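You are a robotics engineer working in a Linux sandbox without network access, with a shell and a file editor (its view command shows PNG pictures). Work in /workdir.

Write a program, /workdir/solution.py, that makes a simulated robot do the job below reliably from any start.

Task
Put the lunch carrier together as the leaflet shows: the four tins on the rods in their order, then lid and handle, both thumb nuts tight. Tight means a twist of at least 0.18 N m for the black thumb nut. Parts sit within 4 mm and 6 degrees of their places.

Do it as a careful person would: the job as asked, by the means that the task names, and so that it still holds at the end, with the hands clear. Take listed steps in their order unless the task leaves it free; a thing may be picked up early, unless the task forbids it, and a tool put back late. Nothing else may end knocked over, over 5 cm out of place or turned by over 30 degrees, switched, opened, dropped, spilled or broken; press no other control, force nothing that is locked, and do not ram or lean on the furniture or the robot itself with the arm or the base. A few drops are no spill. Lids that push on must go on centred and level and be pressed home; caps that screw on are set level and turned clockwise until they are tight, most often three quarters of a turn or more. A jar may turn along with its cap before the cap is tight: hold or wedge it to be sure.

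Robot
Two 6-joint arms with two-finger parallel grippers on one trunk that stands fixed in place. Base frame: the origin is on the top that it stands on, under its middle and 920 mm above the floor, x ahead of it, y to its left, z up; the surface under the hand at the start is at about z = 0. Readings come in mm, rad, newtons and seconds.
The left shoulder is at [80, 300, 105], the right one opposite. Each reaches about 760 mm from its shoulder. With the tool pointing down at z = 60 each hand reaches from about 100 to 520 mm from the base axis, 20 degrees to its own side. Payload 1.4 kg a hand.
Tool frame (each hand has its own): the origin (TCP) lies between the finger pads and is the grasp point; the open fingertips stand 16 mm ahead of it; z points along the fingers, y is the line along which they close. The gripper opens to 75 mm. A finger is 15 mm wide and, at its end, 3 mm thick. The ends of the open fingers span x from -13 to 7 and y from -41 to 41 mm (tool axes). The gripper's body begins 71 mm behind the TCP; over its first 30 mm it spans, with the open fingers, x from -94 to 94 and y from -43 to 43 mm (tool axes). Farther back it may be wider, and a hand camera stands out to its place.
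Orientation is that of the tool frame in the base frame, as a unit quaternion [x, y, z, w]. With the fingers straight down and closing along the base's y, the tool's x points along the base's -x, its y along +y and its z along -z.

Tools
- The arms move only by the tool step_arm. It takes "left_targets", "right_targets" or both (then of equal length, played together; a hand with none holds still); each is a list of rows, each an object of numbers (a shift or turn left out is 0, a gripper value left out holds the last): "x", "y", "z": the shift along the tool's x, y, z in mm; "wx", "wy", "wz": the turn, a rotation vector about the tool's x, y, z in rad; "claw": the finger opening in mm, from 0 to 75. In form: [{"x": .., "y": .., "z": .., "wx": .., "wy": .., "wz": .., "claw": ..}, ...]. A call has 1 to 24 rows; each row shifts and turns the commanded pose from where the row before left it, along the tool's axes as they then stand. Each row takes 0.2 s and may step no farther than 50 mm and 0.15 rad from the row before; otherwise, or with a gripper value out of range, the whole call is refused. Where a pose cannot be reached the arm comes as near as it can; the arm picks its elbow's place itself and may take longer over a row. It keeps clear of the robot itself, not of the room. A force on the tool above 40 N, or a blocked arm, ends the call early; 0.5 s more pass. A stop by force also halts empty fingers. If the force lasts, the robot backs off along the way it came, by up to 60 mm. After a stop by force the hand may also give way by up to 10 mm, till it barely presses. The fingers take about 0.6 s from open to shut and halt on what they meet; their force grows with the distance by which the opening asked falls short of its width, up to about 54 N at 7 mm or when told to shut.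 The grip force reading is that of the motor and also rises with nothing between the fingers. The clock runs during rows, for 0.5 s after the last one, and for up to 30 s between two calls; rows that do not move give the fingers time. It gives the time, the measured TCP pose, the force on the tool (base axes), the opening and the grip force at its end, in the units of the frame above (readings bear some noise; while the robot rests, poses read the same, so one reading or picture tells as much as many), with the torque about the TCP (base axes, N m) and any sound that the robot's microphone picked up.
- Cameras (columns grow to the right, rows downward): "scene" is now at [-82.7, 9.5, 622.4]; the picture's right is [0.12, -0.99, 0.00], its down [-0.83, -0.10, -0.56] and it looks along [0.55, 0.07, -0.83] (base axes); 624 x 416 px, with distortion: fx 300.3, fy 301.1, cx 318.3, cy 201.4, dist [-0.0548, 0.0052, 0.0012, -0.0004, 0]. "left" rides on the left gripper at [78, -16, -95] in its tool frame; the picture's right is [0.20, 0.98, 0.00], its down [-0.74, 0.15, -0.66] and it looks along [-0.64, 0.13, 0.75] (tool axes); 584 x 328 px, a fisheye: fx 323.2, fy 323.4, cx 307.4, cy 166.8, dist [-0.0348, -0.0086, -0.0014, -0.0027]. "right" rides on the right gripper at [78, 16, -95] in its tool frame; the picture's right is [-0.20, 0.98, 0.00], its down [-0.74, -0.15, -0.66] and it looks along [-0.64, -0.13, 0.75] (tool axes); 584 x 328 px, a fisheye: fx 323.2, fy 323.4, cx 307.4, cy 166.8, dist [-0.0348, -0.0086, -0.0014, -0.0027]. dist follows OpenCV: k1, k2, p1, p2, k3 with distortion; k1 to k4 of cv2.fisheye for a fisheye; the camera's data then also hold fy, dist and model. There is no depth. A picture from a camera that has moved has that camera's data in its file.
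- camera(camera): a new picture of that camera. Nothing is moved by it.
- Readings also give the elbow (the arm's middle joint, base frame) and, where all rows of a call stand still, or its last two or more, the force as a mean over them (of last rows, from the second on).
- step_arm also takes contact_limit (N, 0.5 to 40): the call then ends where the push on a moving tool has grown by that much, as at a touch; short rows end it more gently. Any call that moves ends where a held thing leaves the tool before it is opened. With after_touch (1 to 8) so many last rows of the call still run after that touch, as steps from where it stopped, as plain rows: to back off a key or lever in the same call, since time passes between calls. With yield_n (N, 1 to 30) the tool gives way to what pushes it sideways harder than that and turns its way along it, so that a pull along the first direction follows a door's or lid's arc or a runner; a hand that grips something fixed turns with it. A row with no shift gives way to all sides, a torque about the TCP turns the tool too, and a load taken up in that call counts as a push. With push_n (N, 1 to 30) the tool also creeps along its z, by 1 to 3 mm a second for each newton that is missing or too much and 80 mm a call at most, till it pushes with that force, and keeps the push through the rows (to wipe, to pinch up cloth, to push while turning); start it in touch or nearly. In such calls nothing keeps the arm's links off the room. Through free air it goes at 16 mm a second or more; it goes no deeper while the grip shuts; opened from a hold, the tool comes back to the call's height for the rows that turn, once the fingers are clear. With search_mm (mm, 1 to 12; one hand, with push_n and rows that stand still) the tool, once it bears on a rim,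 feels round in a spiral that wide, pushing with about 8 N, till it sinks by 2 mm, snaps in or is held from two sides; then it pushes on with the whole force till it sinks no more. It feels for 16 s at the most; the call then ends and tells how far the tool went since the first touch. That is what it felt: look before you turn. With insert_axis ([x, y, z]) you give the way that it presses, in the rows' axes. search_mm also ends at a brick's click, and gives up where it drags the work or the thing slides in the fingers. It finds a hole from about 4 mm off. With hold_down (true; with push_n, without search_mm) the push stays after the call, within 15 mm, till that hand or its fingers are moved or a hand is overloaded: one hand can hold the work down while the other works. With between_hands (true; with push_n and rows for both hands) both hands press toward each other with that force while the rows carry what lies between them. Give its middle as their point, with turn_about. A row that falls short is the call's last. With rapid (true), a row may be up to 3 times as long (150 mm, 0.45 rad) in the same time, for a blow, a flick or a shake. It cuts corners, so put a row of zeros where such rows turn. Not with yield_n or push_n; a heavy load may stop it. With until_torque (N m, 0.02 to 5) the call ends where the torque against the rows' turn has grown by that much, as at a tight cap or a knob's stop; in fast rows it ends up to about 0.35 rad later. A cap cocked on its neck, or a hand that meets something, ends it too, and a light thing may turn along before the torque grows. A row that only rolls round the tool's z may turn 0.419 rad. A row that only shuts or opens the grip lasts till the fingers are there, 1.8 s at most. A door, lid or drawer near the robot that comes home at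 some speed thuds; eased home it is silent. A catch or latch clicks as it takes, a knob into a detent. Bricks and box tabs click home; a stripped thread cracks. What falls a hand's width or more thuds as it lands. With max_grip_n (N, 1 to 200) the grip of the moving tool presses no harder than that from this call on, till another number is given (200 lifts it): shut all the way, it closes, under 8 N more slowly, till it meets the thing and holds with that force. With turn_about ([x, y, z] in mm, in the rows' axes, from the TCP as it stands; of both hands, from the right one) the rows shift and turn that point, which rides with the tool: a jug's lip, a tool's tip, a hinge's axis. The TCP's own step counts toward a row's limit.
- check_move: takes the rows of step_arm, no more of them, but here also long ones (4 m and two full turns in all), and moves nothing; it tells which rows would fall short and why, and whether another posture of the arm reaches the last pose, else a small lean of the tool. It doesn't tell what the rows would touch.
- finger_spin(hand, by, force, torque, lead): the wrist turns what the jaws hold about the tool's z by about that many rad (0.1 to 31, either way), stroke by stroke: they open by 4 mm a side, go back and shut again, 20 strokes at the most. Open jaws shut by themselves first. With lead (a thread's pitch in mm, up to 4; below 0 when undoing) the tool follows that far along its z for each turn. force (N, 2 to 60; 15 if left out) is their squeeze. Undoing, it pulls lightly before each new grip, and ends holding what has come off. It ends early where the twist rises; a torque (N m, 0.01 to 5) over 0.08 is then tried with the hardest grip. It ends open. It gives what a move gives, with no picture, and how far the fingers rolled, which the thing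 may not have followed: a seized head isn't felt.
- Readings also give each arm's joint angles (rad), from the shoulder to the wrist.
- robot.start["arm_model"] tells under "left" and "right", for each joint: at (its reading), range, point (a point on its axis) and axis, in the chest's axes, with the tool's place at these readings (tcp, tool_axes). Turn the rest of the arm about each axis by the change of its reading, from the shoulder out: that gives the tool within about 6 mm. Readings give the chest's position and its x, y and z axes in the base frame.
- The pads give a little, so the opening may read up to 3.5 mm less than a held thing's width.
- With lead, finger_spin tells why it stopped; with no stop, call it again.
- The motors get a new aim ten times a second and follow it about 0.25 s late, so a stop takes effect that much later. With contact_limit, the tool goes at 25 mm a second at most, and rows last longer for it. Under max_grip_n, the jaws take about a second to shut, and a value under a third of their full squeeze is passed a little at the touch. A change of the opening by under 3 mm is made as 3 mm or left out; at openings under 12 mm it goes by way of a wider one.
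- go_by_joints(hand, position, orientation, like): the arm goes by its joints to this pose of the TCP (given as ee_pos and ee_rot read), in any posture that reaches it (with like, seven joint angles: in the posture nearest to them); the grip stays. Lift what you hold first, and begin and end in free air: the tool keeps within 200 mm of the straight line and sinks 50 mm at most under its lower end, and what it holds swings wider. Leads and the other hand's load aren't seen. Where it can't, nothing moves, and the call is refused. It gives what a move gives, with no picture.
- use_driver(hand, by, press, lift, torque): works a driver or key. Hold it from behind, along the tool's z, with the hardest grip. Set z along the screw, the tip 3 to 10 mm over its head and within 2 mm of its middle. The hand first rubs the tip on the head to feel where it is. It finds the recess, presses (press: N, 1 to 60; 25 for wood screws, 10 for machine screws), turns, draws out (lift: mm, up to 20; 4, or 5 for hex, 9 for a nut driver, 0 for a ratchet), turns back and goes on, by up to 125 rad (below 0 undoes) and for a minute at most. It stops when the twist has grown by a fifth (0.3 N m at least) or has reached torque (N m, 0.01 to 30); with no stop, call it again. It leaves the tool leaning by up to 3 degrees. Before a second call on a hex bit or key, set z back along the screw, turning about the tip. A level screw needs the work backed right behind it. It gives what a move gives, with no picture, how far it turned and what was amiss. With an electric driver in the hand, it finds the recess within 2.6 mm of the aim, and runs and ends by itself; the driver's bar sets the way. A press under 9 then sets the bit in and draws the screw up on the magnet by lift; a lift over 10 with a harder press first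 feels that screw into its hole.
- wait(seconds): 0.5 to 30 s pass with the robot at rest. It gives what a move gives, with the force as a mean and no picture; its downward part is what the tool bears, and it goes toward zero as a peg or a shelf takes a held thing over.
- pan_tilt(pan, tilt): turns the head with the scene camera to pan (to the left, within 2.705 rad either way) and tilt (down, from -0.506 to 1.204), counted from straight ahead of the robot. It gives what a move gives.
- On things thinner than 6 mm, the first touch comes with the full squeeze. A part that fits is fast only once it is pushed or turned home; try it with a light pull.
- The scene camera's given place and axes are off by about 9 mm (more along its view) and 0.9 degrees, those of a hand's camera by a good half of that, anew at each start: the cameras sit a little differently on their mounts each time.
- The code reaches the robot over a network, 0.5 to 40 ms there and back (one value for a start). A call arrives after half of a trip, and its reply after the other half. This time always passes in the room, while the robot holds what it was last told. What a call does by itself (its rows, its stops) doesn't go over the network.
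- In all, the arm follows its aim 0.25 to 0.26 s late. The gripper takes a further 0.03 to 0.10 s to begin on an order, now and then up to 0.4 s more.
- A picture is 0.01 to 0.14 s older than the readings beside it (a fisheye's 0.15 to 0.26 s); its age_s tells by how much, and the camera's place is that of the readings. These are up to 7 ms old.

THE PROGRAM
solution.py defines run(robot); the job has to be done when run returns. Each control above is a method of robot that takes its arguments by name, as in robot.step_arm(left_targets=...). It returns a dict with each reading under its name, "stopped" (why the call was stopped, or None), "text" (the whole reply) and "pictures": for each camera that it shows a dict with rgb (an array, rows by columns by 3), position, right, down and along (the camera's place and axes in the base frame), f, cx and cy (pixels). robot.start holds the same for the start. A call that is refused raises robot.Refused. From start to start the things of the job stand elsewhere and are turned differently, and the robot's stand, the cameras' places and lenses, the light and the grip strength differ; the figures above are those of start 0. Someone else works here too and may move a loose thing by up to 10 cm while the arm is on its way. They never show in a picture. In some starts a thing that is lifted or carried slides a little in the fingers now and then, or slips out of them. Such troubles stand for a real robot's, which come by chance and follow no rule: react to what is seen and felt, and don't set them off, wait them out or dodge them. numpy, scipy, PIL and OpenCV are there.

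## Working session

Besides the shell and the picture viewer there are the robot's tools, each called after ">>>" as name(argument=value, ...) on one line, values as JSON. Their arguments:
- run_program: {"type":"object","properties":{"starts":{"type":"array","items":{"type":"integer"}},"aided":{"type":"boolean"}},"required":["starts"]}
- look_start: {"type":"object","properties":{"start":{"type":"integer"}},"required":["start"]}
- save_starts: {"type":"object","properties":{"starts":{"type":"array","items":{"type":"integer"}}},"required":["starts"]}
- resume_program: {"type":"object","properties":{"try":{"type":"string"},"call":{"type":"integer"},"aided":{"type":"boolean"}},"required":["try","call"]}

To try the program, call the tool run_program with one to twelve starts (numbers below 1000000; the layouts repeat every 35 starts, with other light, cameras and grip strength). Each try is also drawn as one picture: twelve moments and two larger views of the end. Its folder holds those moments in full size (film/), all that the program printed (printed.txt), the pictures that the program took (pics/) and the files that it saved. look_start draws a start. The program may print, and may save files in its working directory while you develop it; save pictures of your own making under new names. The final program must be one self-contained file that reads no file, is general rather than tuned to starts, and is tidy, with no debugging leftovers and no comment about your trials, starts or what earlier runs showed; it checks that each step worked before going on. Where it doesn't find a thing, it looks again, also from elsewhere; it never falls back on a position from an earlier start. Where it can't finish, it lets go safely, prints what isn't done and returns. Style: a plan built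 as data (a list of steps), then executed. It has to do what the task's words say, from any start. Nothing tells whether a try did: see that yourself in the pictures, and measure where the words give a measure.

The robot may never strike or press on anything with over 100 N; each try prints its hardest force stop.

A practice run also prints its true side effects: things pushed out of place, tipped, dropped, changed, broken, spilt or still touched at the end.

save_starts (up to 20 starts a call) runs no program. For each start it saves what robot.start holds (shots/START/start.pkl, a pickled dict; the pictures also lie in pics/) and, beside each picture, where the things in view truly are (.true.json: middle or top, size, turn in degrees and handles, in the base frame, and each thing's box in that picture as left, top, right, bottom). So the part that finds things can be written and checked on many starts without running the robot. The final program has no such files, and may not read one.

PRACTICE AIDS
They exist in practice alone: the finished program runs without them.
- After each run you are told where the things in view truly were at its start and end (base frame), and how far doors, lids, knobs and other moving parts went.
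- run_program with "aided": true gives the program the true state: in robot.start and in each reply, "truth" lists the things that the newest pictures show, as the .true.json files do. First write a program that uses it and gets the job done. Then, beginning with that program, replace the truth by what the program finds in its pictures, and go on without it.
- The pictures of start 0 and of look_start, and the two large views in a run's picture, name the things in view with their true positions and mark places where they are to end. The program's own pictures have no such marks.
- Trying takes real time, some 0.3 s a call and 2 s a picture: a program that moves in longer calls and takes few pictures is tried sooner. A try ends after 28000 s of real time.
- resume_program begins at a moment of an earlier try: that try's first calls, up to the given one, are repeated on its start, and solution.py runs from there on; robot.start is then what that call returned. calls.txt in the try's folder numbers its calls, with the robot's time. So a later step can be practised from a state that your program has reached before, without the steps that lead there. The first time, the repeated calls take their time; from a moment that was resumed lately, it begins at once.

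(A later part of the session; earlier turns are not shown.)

```bash
cd /workdir; grep -l "left the tool\|don't hold" runs/*/printed.txt | while read f; do echo "$f: $(grep -m2 "left the tool\|don't hold" $f | cut -c1-130 | tr '\n' '|') ... $(tail -1 $f | cut -c1-60)"; done; ls runs | wc -l; cat src/60_find.py
```

```text
runs/021_start5/printed.txt:    [730] ['stopped in row 16 (left hand): the held thing left the tool; the commanded pose is now the measured one']| ...                                                             
runs/023_start1/printed.txt:    [346] ['stopped in row 7 (right hand): the held thing left the tool; the commanded pose is now the measured one']|Could not put the lid on the rods: the fingers don't hold the lid| ...                                                             
runs/023_start18/printed.txt:    [732] ['stopped in row 7 (left hand): the held thing left the tool; the commanded pose is now the measured one']|   s15 1365 stopped in row 7 (left hand): the held thing left the tool; the commanded pose is now the measured one [732] l a10.0 T| ...                                                             
runs/023_start4/printed.txt:    [315] ['stopped in row 6 (left hand): the held thing left the tool; the commanded pose is now the measured one']|Could not put the white tin on the rods: the fingers don't hold the white tin| ...                                                             
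runs/024_start17/printed.txt:    [775] ['stopped in row 5 (left hand): the held thing left the tool; the commanded pose is now the measured one']|Could not put the green tin on the rods: the fingers don't hold the green tin| ...                                                             
runs/024_start20/printed.txt:    [551] ['hardest press of base, trunk or arm so far: 42 N', 'stops so far: 1', 'stopped in row 7 (left hand): the held thing lef|Could not put the red tin on the rods: the fingers don't hold the red tin| ...                                                             
runs/024_start26/printed.txt:    [918] ['stopped in row 5 (left hand): the held thing left the tool; the commanded pose is now the measured one']|    [918] l a51.2/54 Tz-0.00 o0.0 F[ 0  0 -2] m[0. 0. 0.] stopped in row 5 (left hand): the held thing left the tool; the commande| ...                                                             
runs/024_start6/printed.txt:    [444] ['stopped in row 1 (left hand): the held thing left the tool; the commanded pose is now the measured one']|Could not put the green tin on the rods: the left arm stopped on its way: stopped in row 1 (left hand): the held thing left the to| ...                                                             
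runs/025_start24/printed.txt:    [274] ['stopped in row 5 (left hand): the held thing left the tool; the commanded pose is now the measured one']|Could not put the green tin on the rods: the left arm stopped on its way: stopped in row 5 (left hand): the held thing left the to| ...                                                             
runs/025_start33/printed.txt:    [558] ['stopped in row 8 (left hand): the held thing left the tool; the commanded pose is now the measured one']|Could not put the lid on the rods: the fingers don't hold the lid| ...                                                             
runs/025_start55/printed.txt:    [827] ['stopped in row 7 (left hand): the held thing left the tool; the commanded pose is now the measured one']|Could not put the handle on the rods: the fingers don't hold the handle| ...                                                             
runs/026_start3/printed.txt:    [473] ['stopped in row 5 (right hand): the held thing left the tool; the commanded pose is now the measured one']|Could not put the handle on the rods: the right arm stopped on its way: stopped in row 5 (right hand): the held thing left the too| ...                                                             
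runs/028_start30/printed.txt:    [281] ['stopped in row 6 (left hand): the held thing left the tool; the commanded pose is now the measured one']|Could not put the green tin on the rods: the fingers don't hold the green tin| ...                                                             
runs/029_start220/printed.txt: Could not put the lid on the rods: the right arm stopped on its way: stopped in row 7 (right hand): the held thing left the tool; |While putting back: the fingers don't hold the lid| ... Done: take the hands clear
runs/032_start401/printed.txt: Could not put the handle on the rods: the right arm stopped on its way: stopped in row 9 (right hand): the held thing left the too|While putting back: the fingers don't hold the handle| ... Not done: put the handle on the rods; start the left nut; st
87


# ---------------------------------------------------------------- finding things on the table

CELL = 2.
WORK_AREA = (0., 700., -620., 820.)
LEVEL = 1e-5


class GroundPlan:
    """Many pictures laid over each other on level planes: what lies at a plane's height stands out there."""

    def __init__(self, shots, area):
        self.shots, self.corner, self.kept = shots, np.array(area[::2]), {}
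        self.size = tuple(8 * math.ceil((high - low) / CELL / 8) for low, high in (area[:2], area[2:]))
        self.fields = [self.edge_field(shot) for shot in shots]

    @staticmethod
    def edge_field(shot):
        """Per pixel: the structure tensor of its edge, and whether no hand covers it."""
        free = np.pad(np.ones(np.array(shot.rgb.shape[:2]) - 4, np.float32), 2)
        for pose, solid in shot.hands():
            points = carry(pose, solid.points)
            if dot(points - shot.pose[:3, 3], shot.pose[:3, 2]).min() > 10:
                cv2.fillConvexPoly(free, cv2.convexHull(shot.project(points).round().astype(np.int32)), 0)
        return np.float16(np.dstack([shot.edge_tensors(), free]))

    def place(self, cell):
        return self.corner + CELL * np.asarray(cell)

    def pixel_maps(self, shot, height):
        """Where each cell shows in the shot, and how that changes along x and y."""
        x, y = np.meshgrid(*[low + CELL * (np.arange(0, n, 8) + 3.5) for low, n in zip(self.corner, self.size)],
                           indexing="ij")
        pixels = shot.project(np.dstack([x, y, np.full_like(x, height)])).astype(np.float32)
        return [cv2.resize(grid, self.size[::-1]) for grid in (pixels, *np.gradient(pixels, axis=(0, 1)))]

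    def edges(self, height):
        """Per cell the mean edge as a complex number: its strength, and twice the angle of its normal."""
        if height not in self.kept:
            total, seen = np.zeros(self.size, np.complex64), np.ones(self.size, np.float32)
            for shot, edge_field in zip(self.shots, self.fields):
                pixels, by_x, by_y = self.pixel_maps(shot, height)
                values = sampled(np.float32(edge_field), pixels)
                at = values[..., 3] > 0.9
                (xx, xy, yy, _), (u, v) = values[at].T, (by_x[at] + 1j * by_y[at]).T
                doubled = xx * u * u + 2 * xy * u * v + yy * v * v
                size = xx * abs(u) ** 2 + 2 * xy * (u * v.conj()).real + yy * abs(v) ** 2
                weight = np.minimum(np.abs((u * v.conj()).imag) / (8 * CELL) ** 2, 1)
                total[at] += weight * doubled * (xx + yy) / (size + 1e-6)
                seen[at] += weight
            self.kept[height] = scipy.fft.fft2(total / seen)
        return self.kept[height]

    def brightness(self, height):
        total, seen = 0, 0.5
        for shot, edge_field in zip(self.shots, self.fields):
            grey, free = shot.rgb.mean(2, dtype=np.float32) + 10, np.float32(edge_field[..., 3])
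            pixels = self.pixel_maps(shot, height)[0]
            total, seen = total + sampled(free * np.log(grey / np.median(grey)), pixels), seen + sampled(free, pixels)
        return total / seen

    def match(self, edges, foot, yaws):
        """Per cell: how well the level ones of these edges match at the best of the yaws, and that yaw."""
        edges = edges[np.abs(edges[:, 5]) < 0.1]
        heights = 2 * np.round((foot + edges[:, 2]) / 2)
        best, best_yaw = np.full(self.size, -1.), np.zeros(self.size)
        for yaw in yaws:
            tangents = (edges[:, 3] + 1j * edges[:, 4]) * np.exp(1j * yaw)
            points = ((edges[:, 0] + 1j * edges[:, 1]) * np.exp(1j * yaw) + 1j * tangents * edges[:, 6]) / CELL
            spectrum = 0
            for height in set(heights):
                template, at = np.zeros(self.size, np.complex64), heights == height
                np.add.at(template, (points[at].real.round().astype(int), points[at].imag.round().astype(int)),
                          -tangents[at] ** 2)
                spectrum = spectrum + self.edges(height) * scipy.fft.fft2(template).conj()
            score = scipy.fft.ifft2(spectrum).real / len(edges)
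            best_yaw[score > best], best = yaw, np.maximum(best, score)
        return best, best_yaw

    def peaks(self, score, count, apart, taken=()):
        """The cells of the highest scores, some way apart, and outside the things that are taken."""
        places, score, cells = self.place(np.dstack(np.indices(self.size))), score.copy(), []
        for thing in taken:
            inside = 22 if thing.shape is HANDLE else 0.6 * thing.shape.radius + 10
            score[norm(places - thing.pose[:2, 3]) < inside] = -np.inf
        for _ in range(count):
            cells.append(np.unravel_index(score.argmax(), self.size))
            score[norm(places - self.place(cells[-1])) < apart] = -np.inf
        return cells

    def guesses(self, shape, foot, count, taken=()):
        """Likely poses of a shape whose foot is at that height."""
        if shape is NUT:
            light = self.brightness(foot + 14)
            score = np.minimum(cv2.erode(cv2.GaussianBlur(cv2.dilate(light, np.ones((13, 13))), (0, 0), 2), None), 0.3)
            score, yaw = score - cv2.dilate(light, np.ones((7, 7))), np.zeros(self.size)
            score = score * np.maximum(self.match(shape.body, foot, [0])[0], 0)
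        else:
            score, yaw = self.match(shape.edges, foot, np.arange(0, math.pi, 5 / shape.radius))
        return [standing(*self.place(cell), foot, yaw[cell]) for cell in self.peaks(score, count, 25, taken)]


def standing_spread(across, up=0.3):
    return np.array([LEVEL, LEVEL, across / 80, across, across, up])


def leaning_spread(across):
    return np.array([4 * DEG, 4 * DEG, across / 80, across, across, 4])


def can_lean(thing):
    """Whether it may come to rest aslant, on a tray's rim or stuck on a rod."""
    return thing.shape in (TIN, LID, HANDLE)


def best_shots(shots, thing, things, count):
    worth = [len(seen_edges(shot, thing, things)[0]) / norm(shot.pose[:3, 3] - thing.pose[:3, 3]) for shot in shots]
    return [copy.copy(shots[i]) for i in np.argsort(worth)[::-1][:count] if worth[i] > 0]


def wall_colour(shots, tin, things):
    """The colour of a tin's outside, as the logarithms of red, green and blue over the pictures' own means."""
    wall, colours = Shape(ring(61, 28), NO_EDGES, TIN.solids), []
    for shot in shots:
        pixels = seen_edges(shot, Thing("", wall, tin.pose), things)[2]
        if len(pixels):
            colours.append(np.log((sampled(shot.rgb, pixels[None])[0] + 8.) / (shot.rgb.mean((0, 1)) + 8)))
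    return np.median(np.vstack(colours), 0) if colours else np.zeros(3)


def colour_name(colour):
    return ("red", "green", "blue")[colour.argmax()] if np.ptp(colour) > 0.17 else "white"


def likeness(thing):
    """How much better than just enough the last fit has matched the thing; a slant takes more proof."""
    body, ends = thing.support
    if thing.shape in (TRAY, NUT):
        return body - (0.7 if thing.shape is TRAY else 0.6)
    if body < 0.45 or ends < 0.3:
        return -1.
    return body + ends - 0.9 - min(0.15, 0.04 * tilt_of(thing.pose) / DEG)


def choose_pose(thing, rivals):
    """Give the thing the pose of the likeliest of these fits; returns whether any is good enough."""
    best = max(rivals, key=likeness, default=None)
    if best is None or likeness(best) <= 0:
        return False
    thing.pose = levelled(best.pose) if tilt_of(best.pose) < 2.5 * DEG else best.pose
    return True


def identify(plan, thing, feet, known, aslant=False):
    """Put the thing where the pictures show its shape best, away from the known things; False if nowhere."""
    taken, rivals = [other for other in known if (other.shape is TRAY) == (thing.shape is TRAY)], []
    ways = [(standing_spread(3), (6, 3))] + aslant * [(leaning_spread(5), (12, 8, 5, 3))]
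    count = 12 if thing.shape is NUT else 6
    for pose in (pose for foot in feet for pose in plan.guesses(thing.shape, foot, count, taken)):
        for spread, reaches in ways:
            rival = Thing(thing.name, thing.shape, pose)
            shots = best_shots(plan.shots, rival, known + [rival], 8)
            if shots:
                fit(shots, {rival: spread}, known + [rival], reaches)
            if likeness(rival) > 0 and (thing.shape is not TIN
                                        or thing.name.startswith(colour_name(wall_colour(shots, rival, known + [rival])))):
                rivals.append(rival)
    return choose_pose(thing, rivals)


def tin_rims(shots):
    """Four round stand-ins for the tins, found while the cameras' heights are still unsure."""
    plan, rim = GroundPlan(shots, WORK_AREA), TIN.body[TIN.body[:, 2] > 50]
    score = np.max([plan.match(rim, foot, [0])[0] for foot in range(-12, 21, 4)], 0)
    shape = Shape(TIN.body, NO_EDGES, TIN.solids[:1])
    return [Thing("tin", shape, standing(*plan.place(cell), TRAY_FLOOR, 0)) for cell in plan.peaks(score, 4, 100)
            if score[cell] > 0.45 * score.max()]
```

```bash
cd /workdir; cat src/50_fit.py src/30_shot.py; sed -n 1,113p src/10_geom.py
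```

```text
# ---------------------------------------------------------------- fitting shapes to the edges in pictures

@dataclass(eq=False)
class Thing:
    name: str
    shape: Shape
    pose: np.ndarray
    support: tuple = (0., 0.)     # the share of its body's and of its ends' edges that the last fit found
    seen: float = 0.              # the same for all its edges together


FINGER = [Solid([(x, y, z) for z, xs, thick in layers for x in xs for y in (0, thick)]) for layers in (
    ((16, (-6, 6), 3), (0, (-20, 7), 5.5), (-14, (-31, 8), 8.5)),
    ((-14, (-31, 8), 8.5), (-55, (-93, 10), 27), (-70, (-93, 10), 27)))]
PALM = [block((-95, 11), (-50, 50), (-88, -55)), block((-74, -14), (-30, 30), (-200, -88))]
CAMERA_SPREAD = np.r_[[0.12 * DEG] * 3, [0.8] * 3]


def hand_solids(tool, opening):
    """(pose, solid) for the two fingers and the palm."""
    fingers = [tool @ np.diag([1., side, 1, 1]) @ shift(y=opening / 2) for side in (1, -1)]
    return [(pose, solid) for pose in fingers for solid in FINGER] + [(tool, solid) for solid in PALM]


def seen_edges(shot, thing, things):
    """The thing's edge points in the shot, unhidden: (their indices, places, pixels, normals in the picture)."""
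    eye, edges = shot.pose[:3, 3], thing.shape.edges
    points, tangents = carry(thing.pose, edges[:, :3]), edges[:, 3:6] @ thing.pose[:3, :3].T
    across = np.cross(tangents, unit(points - eye))
    points = points + edges[:, 6:] * (unit(across) + edges[:, 6:] * np.cross(unit(across), tangents)
                                      / dot(points - eye, np.cross(tangents, unit(across)))[:, None])
    pixels = shot.project(points)
    index = np.flatnonzero((pixels > 4).all(1) & (pixels < np.array(shot.rgb.shape[1::-1]) - 5).all(1)
                           & (norm(across) > 0.2))
    screens = [(pose, solid, 2.) for pose, solid in shot.hands()]
    screens += [(other.pose, solid, -0.4) for other in things for solid in other.shape.solids]
    for pose, solid, grown in screens:
        local = carry(inverse(pose), np.vstack([eye, points[index]]))
        index = index[~solid.hides(local[0], local[1:], grown)]
    along = unit(shot.project(points[index] + 0.1 * tangents[index]) - pixels[index])
    return index, points[index], pixels[index], along[:, ::-1] * [1, -1]


def sampled(image, pixels):
    pixels = pixels.astype(np.float32)
    return cv2.remap(image, pixels[..., 0], pixels[..., 1], cv2.INTER_LINEAR, borderMode=cv2.BORDER_REPLICATE)


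def edge_candidates(shot, pixels, normals, reach):
    """The best few edges along each normal: their offsets in pixels and their strengths from 0 to 1."""
    offsets = np.arange(-reach, reach + 0.1, 0.5)
    tangents = normals[:, None, ::-1] * [1, -1]
    spots = pixels[:, None] + offsets[:, None] * normals[:, None]
    by_x, by_y = [sum(sampled(image, spots + side * tangents) for side in (-1.3, 0, 1.3)) / 3
                  for image in shot.gradients()]
    across = norm(by_x * normals[:, None, :1] + by_y * normals[:, None, 1:])
    aligned = across ** 2 / (norm(by_x) ** 2 + norm(by_y) ** 2 + 1e-9)
    before, here, after = across[:, :-2], across[:, 1:-1], across[:, 2:]
    strength = (here > before) * (here >= after) * here ** 2 / (here ** 2 + 0.035 ** 2) * aligned[:, 1:-1] ** 3
    offset = offsets[1:-1] + 0.25 * (after - before) / np.maximum(2 * here - before - after, 1e-9)
    best = np.argsort(-strength, 1)[:, :3 + int(reach // 4)]
    strength = np.take_along_axis(strength, best, 1)
    return np.where(strength > 0, np.take_along_axis(offset, best, 1), 0), strength


def fit(shots, loose, things, reaches=(8, 4, 3), camera_trust=None):
    """Move the things in `loose` (thing: spread of its pose) till their edges lie on those in the shots.

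    Each camera may shift too, as far as camera_trust (the inverse covariance of all their poses) allows.
    `things` are all that can hide an edge."""
    movers = list(loose) + shots
    start = [mover.pose for mover in movers]
    prior = np.diag(np.concatenate(list(loose.values()) + [CAMERA_SPREAD] * len(shots)) ** -2.)
    if camera_trust is not None:
        prior[6 * len(loose):, 6 * len(loose):] = camera_trust
    for thing in loose:
        thing.support, thing.seen = (0., 0.), 0.
    for reach in reaches:
        slopes, offsets, strengths, owners = [], [], [], []
        for s, shot in enumerate(shots, len(loose)):
            for t, thing in enumerate(loose):
                index, points, pixels, normals = seen_edges(shot, thing, things)
                if not len(index):
                    continue
                by_shift = dot(shot.project(points + 0.1 * np.eye(3)[:, None]) - pixels, normals).T / 0.1
                slope = np.zeros((len(index), len(movers), 6))
                for k, sign in ((t, 1), (s, -1)):
                    slope[:, k] = sign * np.c_[np.cross(points - movers[k].pose[:3, 3], by_shift), by_shift]
                offset, strength = edge_candidates(shot, pixels, normals, reach)
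                slopes.append(slope.reshape(len(index), -1))
                offsets.append(offset)
                strengths.append(strength)
                owners.append(2 * t + (index >= len(thing.shape.body)))
        if not slopes:
            return
        slopes, offsets, strengths, owners = map(np.concatenate, (slopes, offsets, strengths, owners))
        moved = np.concatenate([step_between(a, mover.pose) for a, mover in zip(start, movers)])
        step = np.zeros(len(prior))
        for blur in np.geomspace(reach / 2.5, max(0.6, reach / 10), 12):
            likely = strengths * np.exp(-0.5 * ((offsets - (slopes @ step)[:, None]) / blur) ** 2)
            likely /= likely.sum(1, keepdims=True) + 0.15
            trust = 0.3 / (blur ** 2 + 0.3)
            normal = trust * (slopes.T * likely.sum(1)) @ slopes + prior
            step = np.linalg.solve(normal, trust * slopes.T @ dot(likely, offsets) - prior @ moved)
        for mover, own in zip(movers, step.reshape(-1, 6)):
            mover.pose = nudged(mover.pose, own)
    found = (strengths * (np.abs(offsets - (slopes @ step)[:, None]) < 1)).max(1)
    hits, counts = np.bincount(owners, found, 2 * len(loose)), np.bincount(owners, minlength=2 * len(loose)) + 5
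    for thing, own_hits, own_counts in zip(loose, hits.reshape(-1, 2), counts.reshape(-1, 2)):
        thing.support, thing.seen = tuple(own_hits / own_counts), own_hits.sum() / own_counts.sum()


def paleness(shot, nut, moves):
    """How light the picture is where the black nut would show after each move, as a logarithm; its top may glare."""
    spots = carry(moves @ nut.pose, np.transpose(combinations([-6, 0, 6], [-6, 0, 6], [6, 10, 14])))
    darker = np.sort(sampled(shot.rgb, shot.project(spots)).mean(2))[:, :18]
    return np.log((darker.mean(1) + 15) / (shot.rgb.mean() + 15))


def edge_scores(shot, thing, things, moves, first_edge=0):
    """How well each of the moves (base axes) lays the thing's edges on those in the shot, from -1 to 1."""
    index, points, _, normals = seen_edges(shot, thing, things)
    chosen = np.flatnonzero(index >= first_edge)[::1 + len(index) * len(moves) // 400000]
    if not len(chosen):
        return np.zeros(len(moves))
    x, y = normals[chosen].T
    xx, xy, yy = np.moveaxis(sampled(shot.edge_tensors(), shot.project(carry(moves, points[chosen]))), -1, 0)
    return ((xx - yy) * (x * x - y * y) + 4 * xy * x * y).sum(1) / (len(chosen) + 10)


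def other_guesses(shots, thing, things, doubtful):
    """Poses beyond the reach of a fit: the thing turned about its axis, or, if its place is doubtful, shifted."""
    guesses = []
    if thing.shape in (TIN, LID):
        turns = thing.pose @ turn(Z, np.arange(-25, 25, 0.5) * DEG) @ inverse(thing.pose)
        best = turns[np.argmax(sum(edge_scores(shot, thing, things, turns, len(thing.shape.body)) for shot in shots))]
        guesses += [best @ thing.pose] if abs(yaw_of(best)) > 2.5 * DEG else []
    if doubtful:
        shot, across = shots[-1], np.arange(-21, 22, 1.)
        shifts = shift(*shot.pose[:3, :3] @ combinations(across, across, [-12, 0, 12]))
        shifts = shifts[np.abs(shifts[:, 2, 3]) < 9]
        scores = edge_scores(shot, thing, things, shifts)
        if thing.shape is NUT:
            scores = scores - 0.15 * paleness(shot, thing, shifts)
        for _ in range(4):
            best = shifts[scores.argmax()]
            guesses.append(best @ thing.pose)
            scores[norm((shifts - best)[:, :3, 3] @ shot.pose[:3, :2]) < 3] = -np.inf
    return guesses


def best_fit(shots, loose, things):
    """Fit from several beginnings, and keep what finds the most edges; returns whether all is there."""
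    movers, results = list(loose) + shots, []
    expected = {thing: thing.pose for thing in loose}

    def states():
        return [vars(mover).copy() for mover in movers]

    def restore(saved):
        for mover, state in zip(movers, saved):
            vars(mover).update(state)

    def margin(thing):
        pale = paleness(shots[-1], thing, shift()[None])[0] + 0.5 if thing.shape is NUT else 0
        return thing.seen - 0.28 - 0.008 * min(norm((thing.pose - expected[thing])[:3, 3]), 12) - 0.4 * max(pale, 0)

    def attempt(reaches):
        fit(shots, loose, things, reaches)
        results.append((sum(thing.support[1] + 2 * margin(thing) for thing in loose), states()))

    def best():
        return max(results, key=lambda result: result[0])[1]

    start = states()
    for reaches in ((4, 3, 2), (9, 5, 3, 2), (20, 12, 7, 4, 2)):
        restore(start)
        attempt(reaches)
    for thing in loose:
        restore(so_far := best())
        for guess in other_guesses(shots, thing, things, margin(thing) < 0.1):
            restore(so_far)
            thing.pose = guess
            attempt((6, 3, 2))
    restore(best())
    return all(margin(thing) > 0 for thing in loose)


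# ---------------------------------------------------------------- pictures of the hand cameras

class Shot:
    """A fisheye picture by one arm, with the read angles and openings of both: {arm: (angles, opening)}."""

    def __init__(self, arm, postures, picture):
        self.arm, self.postures, self.read = arm, postures, postures[arm][0]
        self.rgb = np.asarray(picture["rgb"], np.uint8)
        self.focal, self.middle = np.array([[picture["f"], picture["fy"]], [picture["cx"], picture["cy"]]])
        self.bend = list(picture["dist"][:4])[::-1] + [1.]
        self.kept_gradients = None
        self.pose = arm.tool(arm.true(self.read)) @ arm.camera_on_tool()

    def hands(self):
        """(pose, solid) for the fingers and palms that may hide something."""
        own = self.pose @ inverse(self.arm.camera_on_tool())
        return [pair for arm, (read, opening) in self.postures.items()
                for pair in hand_solids(own if arm is self.arm else arm.tool(arm.true(read)), opening)]

    def rays(self, pixels):
        """Unit directions in the camera's axes."""
        flat = (pixels - self.middle) / self.focal
        angle = radius = norm(flat)
        for _ in range(6):
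            angle = radius / np.polyval(self.bend, angle ** 2)
        return np.c_[unit(flat) * np.sin(angle)[:, None], np.cos(angle)]

    def project(self, points):
        local = (points - self.pose[:3, 3]) @ self.pose[:3, :3]
        angle = np.minimum(np.arctan2(norm(local[..., :2]), local[..., 2]), 1.4)
        return self.middle + self.focal * unit(local[..., :2]) * (angle * np.polyval(self.bend, angle ** 2))[..., None]

    def gradients(self):
        """The change of colour per pixel to the right and downward, relative to the brightness around."""
        if self.kept_gradients is None:
            colour = cv2.GaussianBlur(self.rgb.astype(np.float32), (0, 0), 0.6)
            level = cv2.GaussianBlur(colour.mean(2), (0, 0), 6)[..., None] + 50
            self.kept_gradients = np.float16([cv2.Scharr(colour, -1, *way) / 32 / level for way in ((1, 0), (0, 1))])
        return np.float32(self.kept_gradients)

    def edge_tensors(self):
        """Per pixel the structure tensor (xx, xy, yy) of its edge, levelled out and a little blurred."""
        by_x, by_y = self.gradients()
        tensor = np.dstack([dot(by_x, by_x), dot(by_x, by_y), dot(by_y, by_y)])
        return cv2.GaussianBlur(tensor / (tensor[..., :1] + tensor[..., 2:] + 0.05 ** 2), (0, 0), 1.2)


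def landmarks(shot):
    """Distinct spots of a picture: their pixels, rays and descriptions."""
    grey = cv2.cvtColor(shot.rgb, cv2.COLOR_RGB2GRAY)
    grey = (255 * np.minimum(grey / np.percentile(grey, 99), 1) ** 0.7).astype(np.uint8)
    spots, words = cv2.SIFT_create(1500, contrastThreshold=0.015, enable_precise_upscale=True).detectAndCompute(grey, None)
    pixels = np.array([spot.pt for spot in spots]).reshape(-1, 2)
    keep = (norm(pixels - shot.middle) < 310) & (np.array([spot.size for spot in spots]) < 9)
    words = words[keep] if len(spots) else np.zeros((0, 128), np.float32)
    return pixels[keep], shot.rays(pixels[keep]), np.sqrt(words / words.sum(1, keepdims=True))


def shared_landmarks(shots):
    """For all pairs of pictures the spots that both show: (first picture, second picture, first ray, second ray)."""
    marks = [landmarks(shot) for shot in shots]
    found = []
    for i, (pixels_i, rays_i, words_i) in enumerate(marks):
        for j, (pixels_j, rays_j, words_j) in enumerate(marks[:i]):
            if min(len(words_i), len(words_j)) < 10 or norm(shots[i].pose[:3, 3] - shots[j].pose[:3, 3]) < 50:
                continue
            alike = words_i @ words_j.T
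            own, best = np.arange(len(alike)), alike.argmax(1)
            mutual, first = alike.argmax(0)[best] == own, alike[own, best]
            alike[own, best] = 0
            keep = mutual & (1 - first < 0.56 * (1 - alike.max(1))) & (norm(pixels_i - pixels_j[best]) > 4)
            if keep.sum() >= 6:
                found.append((np.full(keep.sum(), i), np.full(keep.sum(), j), rays_i[keep], rays_j[best[keep]]))
    if not found:
        raise Trouble("the pictures have nothing in common")
    return [np.concatenate(column) for column in zip(*found)]


class Calibration:
    """Finds the arms' flaws from pictures: the rays to each spot that two of them share have to meet."""

    def __init__(self, arms, shots):
        self.arms, self.shots = arms, shots
        self.mean = np.r_[np.zeros(6 * len(shots)), np.tile(FLAW_MEAN, len(arms))]
        self.spread = np.r_[np.tile(JOINT_SCATTER, len(shots)), np.tile(FLAW_SPREAD, len(arms))]
        self.state = self.mean.copy()
        self.moves = self.pose_cameras()
        self.pairs = shared_landmarks(shots)
        for tolerance in np.r_[np.geomspace(0.08, 0.001, 22), [0.001] * 5]:
            self.covariance = self.improve(tolerance)

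    def pose_cameras(self):
        """Set the flaws and the cameras' poses from the state; returns how the poses change with it."""
        count, flaws = len(self.shots), len(FLAW_MEAN)
        moves = np.zeros((6 * count, len(self.state)))
        for arm, values in zip(self.arms, self.state[6 * count:].reshape(-1, flaws)):
            arm.flaws = values.copy()
        for i, shot in enumerate(self.shots):
            arm, own, at = shot.arm, slice(6 * i, 6 * i + 6), 6 * count + flaws * self.arms.index(shot.arm)
            angles = arm.true(shot.read) + self.state[own]
            tool = arm.tool(angles)
            shot.pose = tool @ arm.camera_on_tool()
            joints, by_shoulder = arm.jacobian(angles, shot.pose[:3, 3]), np.eye(6)
            by_shoulder[3:, :3] = np.cross(np.eye(3), (shot.pose - arm.shoulder())[:3, 3]).T
            moves[own, own] = joints
            moves[own, at:at + flaws] = np.c_[joints, joints * arm.gravity(angles), np.kron(np.eye(2), tool[:3, :3]),
                                              by_shoulder]
        return moves

    def improve(self, tolerance):
        """One least-squares step, heeding rays that meet within about the tolerance; returns the state's covariance."""
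        first, second, rays_a, rays_b = self.pairs
        poses = np.array([shot.pose for shot in self.shots])
        a = (poses[first, :3, :3] @ rays_a[:, :, None])[..., 0]
        b = (poses[second, :3, :3] @ rays_b[:, :, None])[..., 0]
        between = poses[second, :3, 3] - poses[first, :3, 3]
        way = unit(between)
        size = np.hypot(norm(np.cross(way, a)), norm(np.cross(way, b))) + 0.05
        miss = dot(np.cross(a, b), way)
        meet = (dot(a - b, way) > -3 * tolerance) / (1 + (miss / size / tolerance) ** 2)
        weight = meet / size / (2 * tolerance)
        by_shift = (np.cross(a, b) - miss[:, None] * way) / norm(between)[:, None]
        slopes = np.c_[np.cross(a, np.cross(b, way)), -by_shift, np.cross(b, np.cross(way, a)), by_shift]
        columns = np.c_[6 * first[:, None] + np.arange(6), 6 * second[:, None] + np.arange(6)].ravel()
        slopes = scipy.sparse.csr_matrix(((slopes * weight[:, None]).ravel(), (np.arange(len(columns)) // 12, columns)),
                                         (len(first), len(self.moves)))
        covariance = np.linalg.inv(self.moves.T @ (slopes.T @ slopes).toarray() @ self.moves + np.diag(self.spread ** -2))
        self.state -= covariance @ (self.moves.T @ (slopes.T @ (miss * weight))
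                                    + (self.state - self.mean) / self.spread ** 2)
        self.moves = self.pose_cameras()
        return covariance

    def anchor(self, loose, things):
        """Settle what rays alone leave open (scale, height, the level) by things of known size on the table."""
        before = [shot.pose for shot in self.shots]
        trust = np.linalg.inv(self.moves @ self.covariance @ self.moves.T)
        fit(self.shots, loose, things, (16, 11, 7, 4, 3), trust)
        steps = np.concatenate([step_between(pose, shot.pose) for pose, shot in zip(before, self.shots)])
        self.state += self.covariance @ self.moves.T @ trust @ steps
        self.moves = self.pose_cameras()
"""Put the lunch carrier together: four tins, the lid and the handle on the rods, and both thumb nuts tight.

The hand cameras calibrate the arms and find the parts by their edges. One hand brings each part over the rods while
the other watches from the side. At the end both hands run the nuts down together, so that the carrier can't turn.
Lengths are in mm and angles in rad. PLAN, at the end of the file, lists the steps."""
import copy
import math
from dataclasses import dataclass, field

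import cv2
import numpy as np
import scipy.fft
import scipy.sparse
from scipy.spatial import ConvexHull
from scipy.spatial.transform import Rotation

DEG = math.pi / 180
X, Y, Z = 0, 1, 2


class Trouble(Exception):
    """A step did not work out."""


class NoWay(Trouble):
    """An arm has no clear way to where it should go."""


# ---------------------------------------------------------------- poses (4 x 4, mm; leading axes allowed)

def turn(axis, angle):
    angle = np.asarray(angle, float)
    pose = np.tile(np.eye(4), angle.shape + (1, 1))
    i, j = (axis + 1) % 3, (axis + 2) % 3
    pose[..., i, i] = pose[..., j, j] = np.cos(angle)
    pose[..., j, i] = np.sin(angle)
    pose[..., i, j] = -np.sin(angle)
    return pose


def shift(x=0., y=0., z=0.):
    offset = np.stack(np.broadcast_arrays(x, y, z), -1)
    pose = np.tile(np.eye(4), offset.shape[:-1] + (1, 1))
    pose[..., :3, 3] = offset
    return pose


def pose_of(position, rotation):
    pose = np.eye(4)
    pose[:3, :3], pose[:3, 3] = rotation, position
    return pose


def standing(x, y, z, yaw):
    return shift(x, y, z) @ turn(Z, yaw)


def leaning(azimuth, tilt):
    """The tool pointing down, its fingertips leaning by tilt towards azimuth, closing horizontally."""
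    return turn(Z, azimuth) @ turn(Y, math.pi - np.asarray(tilt))


def yaw_of(pose):
    return math.atan2(pose[1, 0], pose[0, 0])


def tilt_of(pose):
    return math.acos(min(1., pose[2, 2]))


def levelled(pose):
    return standing(*pose[:3, 3], yaw_of(pose))


def inverse(pose):
    return np.linalg.inv(pose)


def carry(pose, points):
    return np.asarray(points, float) @ np.swapaxes(pose[..., :3, :3], -1, -2) + pose[..., None, :3, 3]


def nudged(pose, step):
    """The pose turned about its own origin by step[:3] and shifted by step[3:], in base axes."""
    return pose_of(pose[:3, 3] + step[3:], Rotation.from_rotvec(step[:3]).as_matrix() @ pose[:3, :3])


def step_between(a, b):
    return np.r_[Rotation.from_matrix(b[:3, :3] @ a[:3, :3].T).as_rotvec(), b[:3, 3] - a[:3, 3]]


def norm(vectors):
    return np.sqrt(np.sum(np.square(vectors), -1))


def unit(vectors):
    return vectors / np.maximum(norm(vectors), 1e-9)[..., None]


def at_most(vector, length):
    return unit(vector) * min(norm(vector), length)


def dot(a, b):
    return np.sum(a * b, -1)


def wrapped(angle, period=2 * math.pi):
    return (angle + period / 2) % period - period / 2


def combinations(*values):
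    return [grid.ravel() for grid in np.meshgrid(*values, indexing="ij")]
```

```bash
cd /workdir; for r in 021_start5 023_start18 024_start26 025_start55 026_start3 025_start33 023_start1; do echo "== $r"; grep -n "Could not\|Done\|Not done\|Not seen\|While" runs/$r/printed.txt | cut -c1-150 | tail -9; done; ls runs/032_start401/pics | sed -n '330,380p' | tr '\n' ' '; cat dev/un.py
```

```text
== 021_start5
== 023_start18
31:Done: put the white tin on the rods
43:Done: put the red tin on the rods
55:Done: put the green tin on the rods
73:Done: put the lid on the rods
85:Done: put the handle on the rods
103:Done: start the left nut
113:Done: start the right nut
158:Done: tighten both nuts
160:Done: take the hands clear
== 024_start26
52:Done: put the green tin on the rods
78:Done: put the lid on the rods
94:Done: put the handle on the rods
102:Done: start the left nut
110:Done: start the right nut
332:Could not tighten both nuts: turning the nuts: stopped in row 5 (left hand): the held thing left the tool; the commanded pose is now the measured 
382:Could not tighten both nuts: the first nut is not where it was
415:Could not tighten both nuts: no room to turn the nuts
419:Could not tighten both nuts: no room to turn the nuts
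== 025_start55
105:Done: put the red tin on the rods
123:Done: put the green tin on the rods
145:Done: put the lid on the rods
150:Could not put the handle on the rods: the fingers don't hold the handle
171:Done: put the handle on the rods
179:Done: start the left nut
187:Done: start the right nut
518:Done: tighten both nuts
520:Done: take the hands clear
== 026_start3
21:Done: put the lid on the rods
26:Could not put the handle on the rods: the right arm stopped on its way: stopped in row 5 (right hand): the held thing left the tool; the commanded 
27:While putting back: the fingers don't hold the handle
52:Done: put the handle on the rods
== 025_start33
69:Done: put the red tin on the rods
87:Done: put the green tin on the rods
96:Could not put the lid on the rods: the fingers don't hold the lid
114:Done: put the lid on the rods
130:Done: put the handle on the rods
138:Done: start the left nut
146:Done: start the right nut
271:Done: tighten both nuts
273:Done: take the hands clear
== 023_start1
112:Done: put the handle on the rods
122:Could not start the left nut: the first nut and the rods are not where they should be
138:Done: start the left nut
158:Could not start the right nut: the right arm can't reach there
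171:Could not start the right nut: the right arm can't reach there
192:Could not start the right nut: the right arm can't reach there
215:Done: start the right nut
245:Done: tighten both nuts
247:Done: take the hands clear
1277_left.png 1279_left.json 1279_left.png 1282_left.json 1282_left.png 1284_left.json 1284_left.png 1287_left.json 1287_left.png 1289_left.json 1289_left.png 128_right.json 128_right.png 1291_left.json 1291_left.png 1293_left.json 1293_left.png 1295_left.json 1295_left.png 1298_right.json 1298_right.png 129_left.json 129_left.png 1300_right.json 1300_right.png 1302_right.json 1302_right.png 1304_right.json 1304_right.png 1306_right.json 1306_right.png 1308_right.json 1308_right.png 1310_right.json 1310_right.png 1313_right.json 1313_right.png 1315_right.json 1315_right.png 1318_right.json 1318_right.png 1320_right.json 1320_right.png 1323_right.json 1323_right.png 1325_right.json 1325_right.png 1327_right.json 1327_right.png 1331_left.json 1331_left.png # shots of an unaided run, rebuilt from its pictures
from wrap import *
import glob,re
from PIL import Image
def piclist(run):
    F=[(int(os.path.basename(f).split('_')[0]),os.path.basename(f).split('_')[1][:-4],f) for f in glob.glob('/workdir/runs/%s/pics/*.png'%run)]
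    return sorted(x for x in F if x[0]>0 and x[1]!='scene')
def rebuild(run):
    start=pickle.load(open('/workdir/shots/0/start.pkl','rb'))
    class D: pass
    D.start=start; cell=Cell(D); H={h.name:h for h in cell.hands}; out=[]
    for h in cell.hands: h.flaws=np.zeros(24)
    for n,cam,f in piclist(run):
        j=json.load(open(f[:-3]+'json')); h=H[cam]
        P=pose_of(j['position'],Rotation.from_matrix(np.transpose([j['right'],j['down'],j['along']])).as_matrix())
        out.append((n,h,h.solve(P@inverse(h.mount)),j,f))
    for h in cell.hands: h.flaws=FLAW_MEAN.copy()
    return cell,out
def shot(cell,e,opening=20):
    n,h,q,j,f=e; o=cell.other(h)
    s=Shot(h,{h:(q,opening),o:(o.read(mirrored(o,PARKED)),20)},dict(j,rgb=np.array(Image.open(f).convert('RGB')))); s.number=n; return s
def calibrated(run):
    ck='/tmp/cal_%s.pkl'%run; cell,E=rebuild(run)
    if os.path.exists(ck):
        fl,cell.things=load(ck)
        for h,f in zip(cell.hands,fl): h.flaws=f
    else:
        k=[i for i,e in enumerate(E) if e[1].name=='right'][0]; k=[i for i,e in enumerate(E) if i>k and (e[1].name=='left' or i>=k+14)][0]
        lib.rise=lambda c:None; lib.survey_shots=lambda c,s:[shot(cell,e) for e in E[:k]]
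        survey(cell); dump(([h.flaws for h in cell.hands],cell.things),ck)
    cell.frame=cell.named('frame'); return cell,E
def groups(E):
    return ' '.join('%d%s%s'%(n,h.name[0],'' if h.tool(q)[2,3]>275 else '*') for n,h,q,j,f in E)
```

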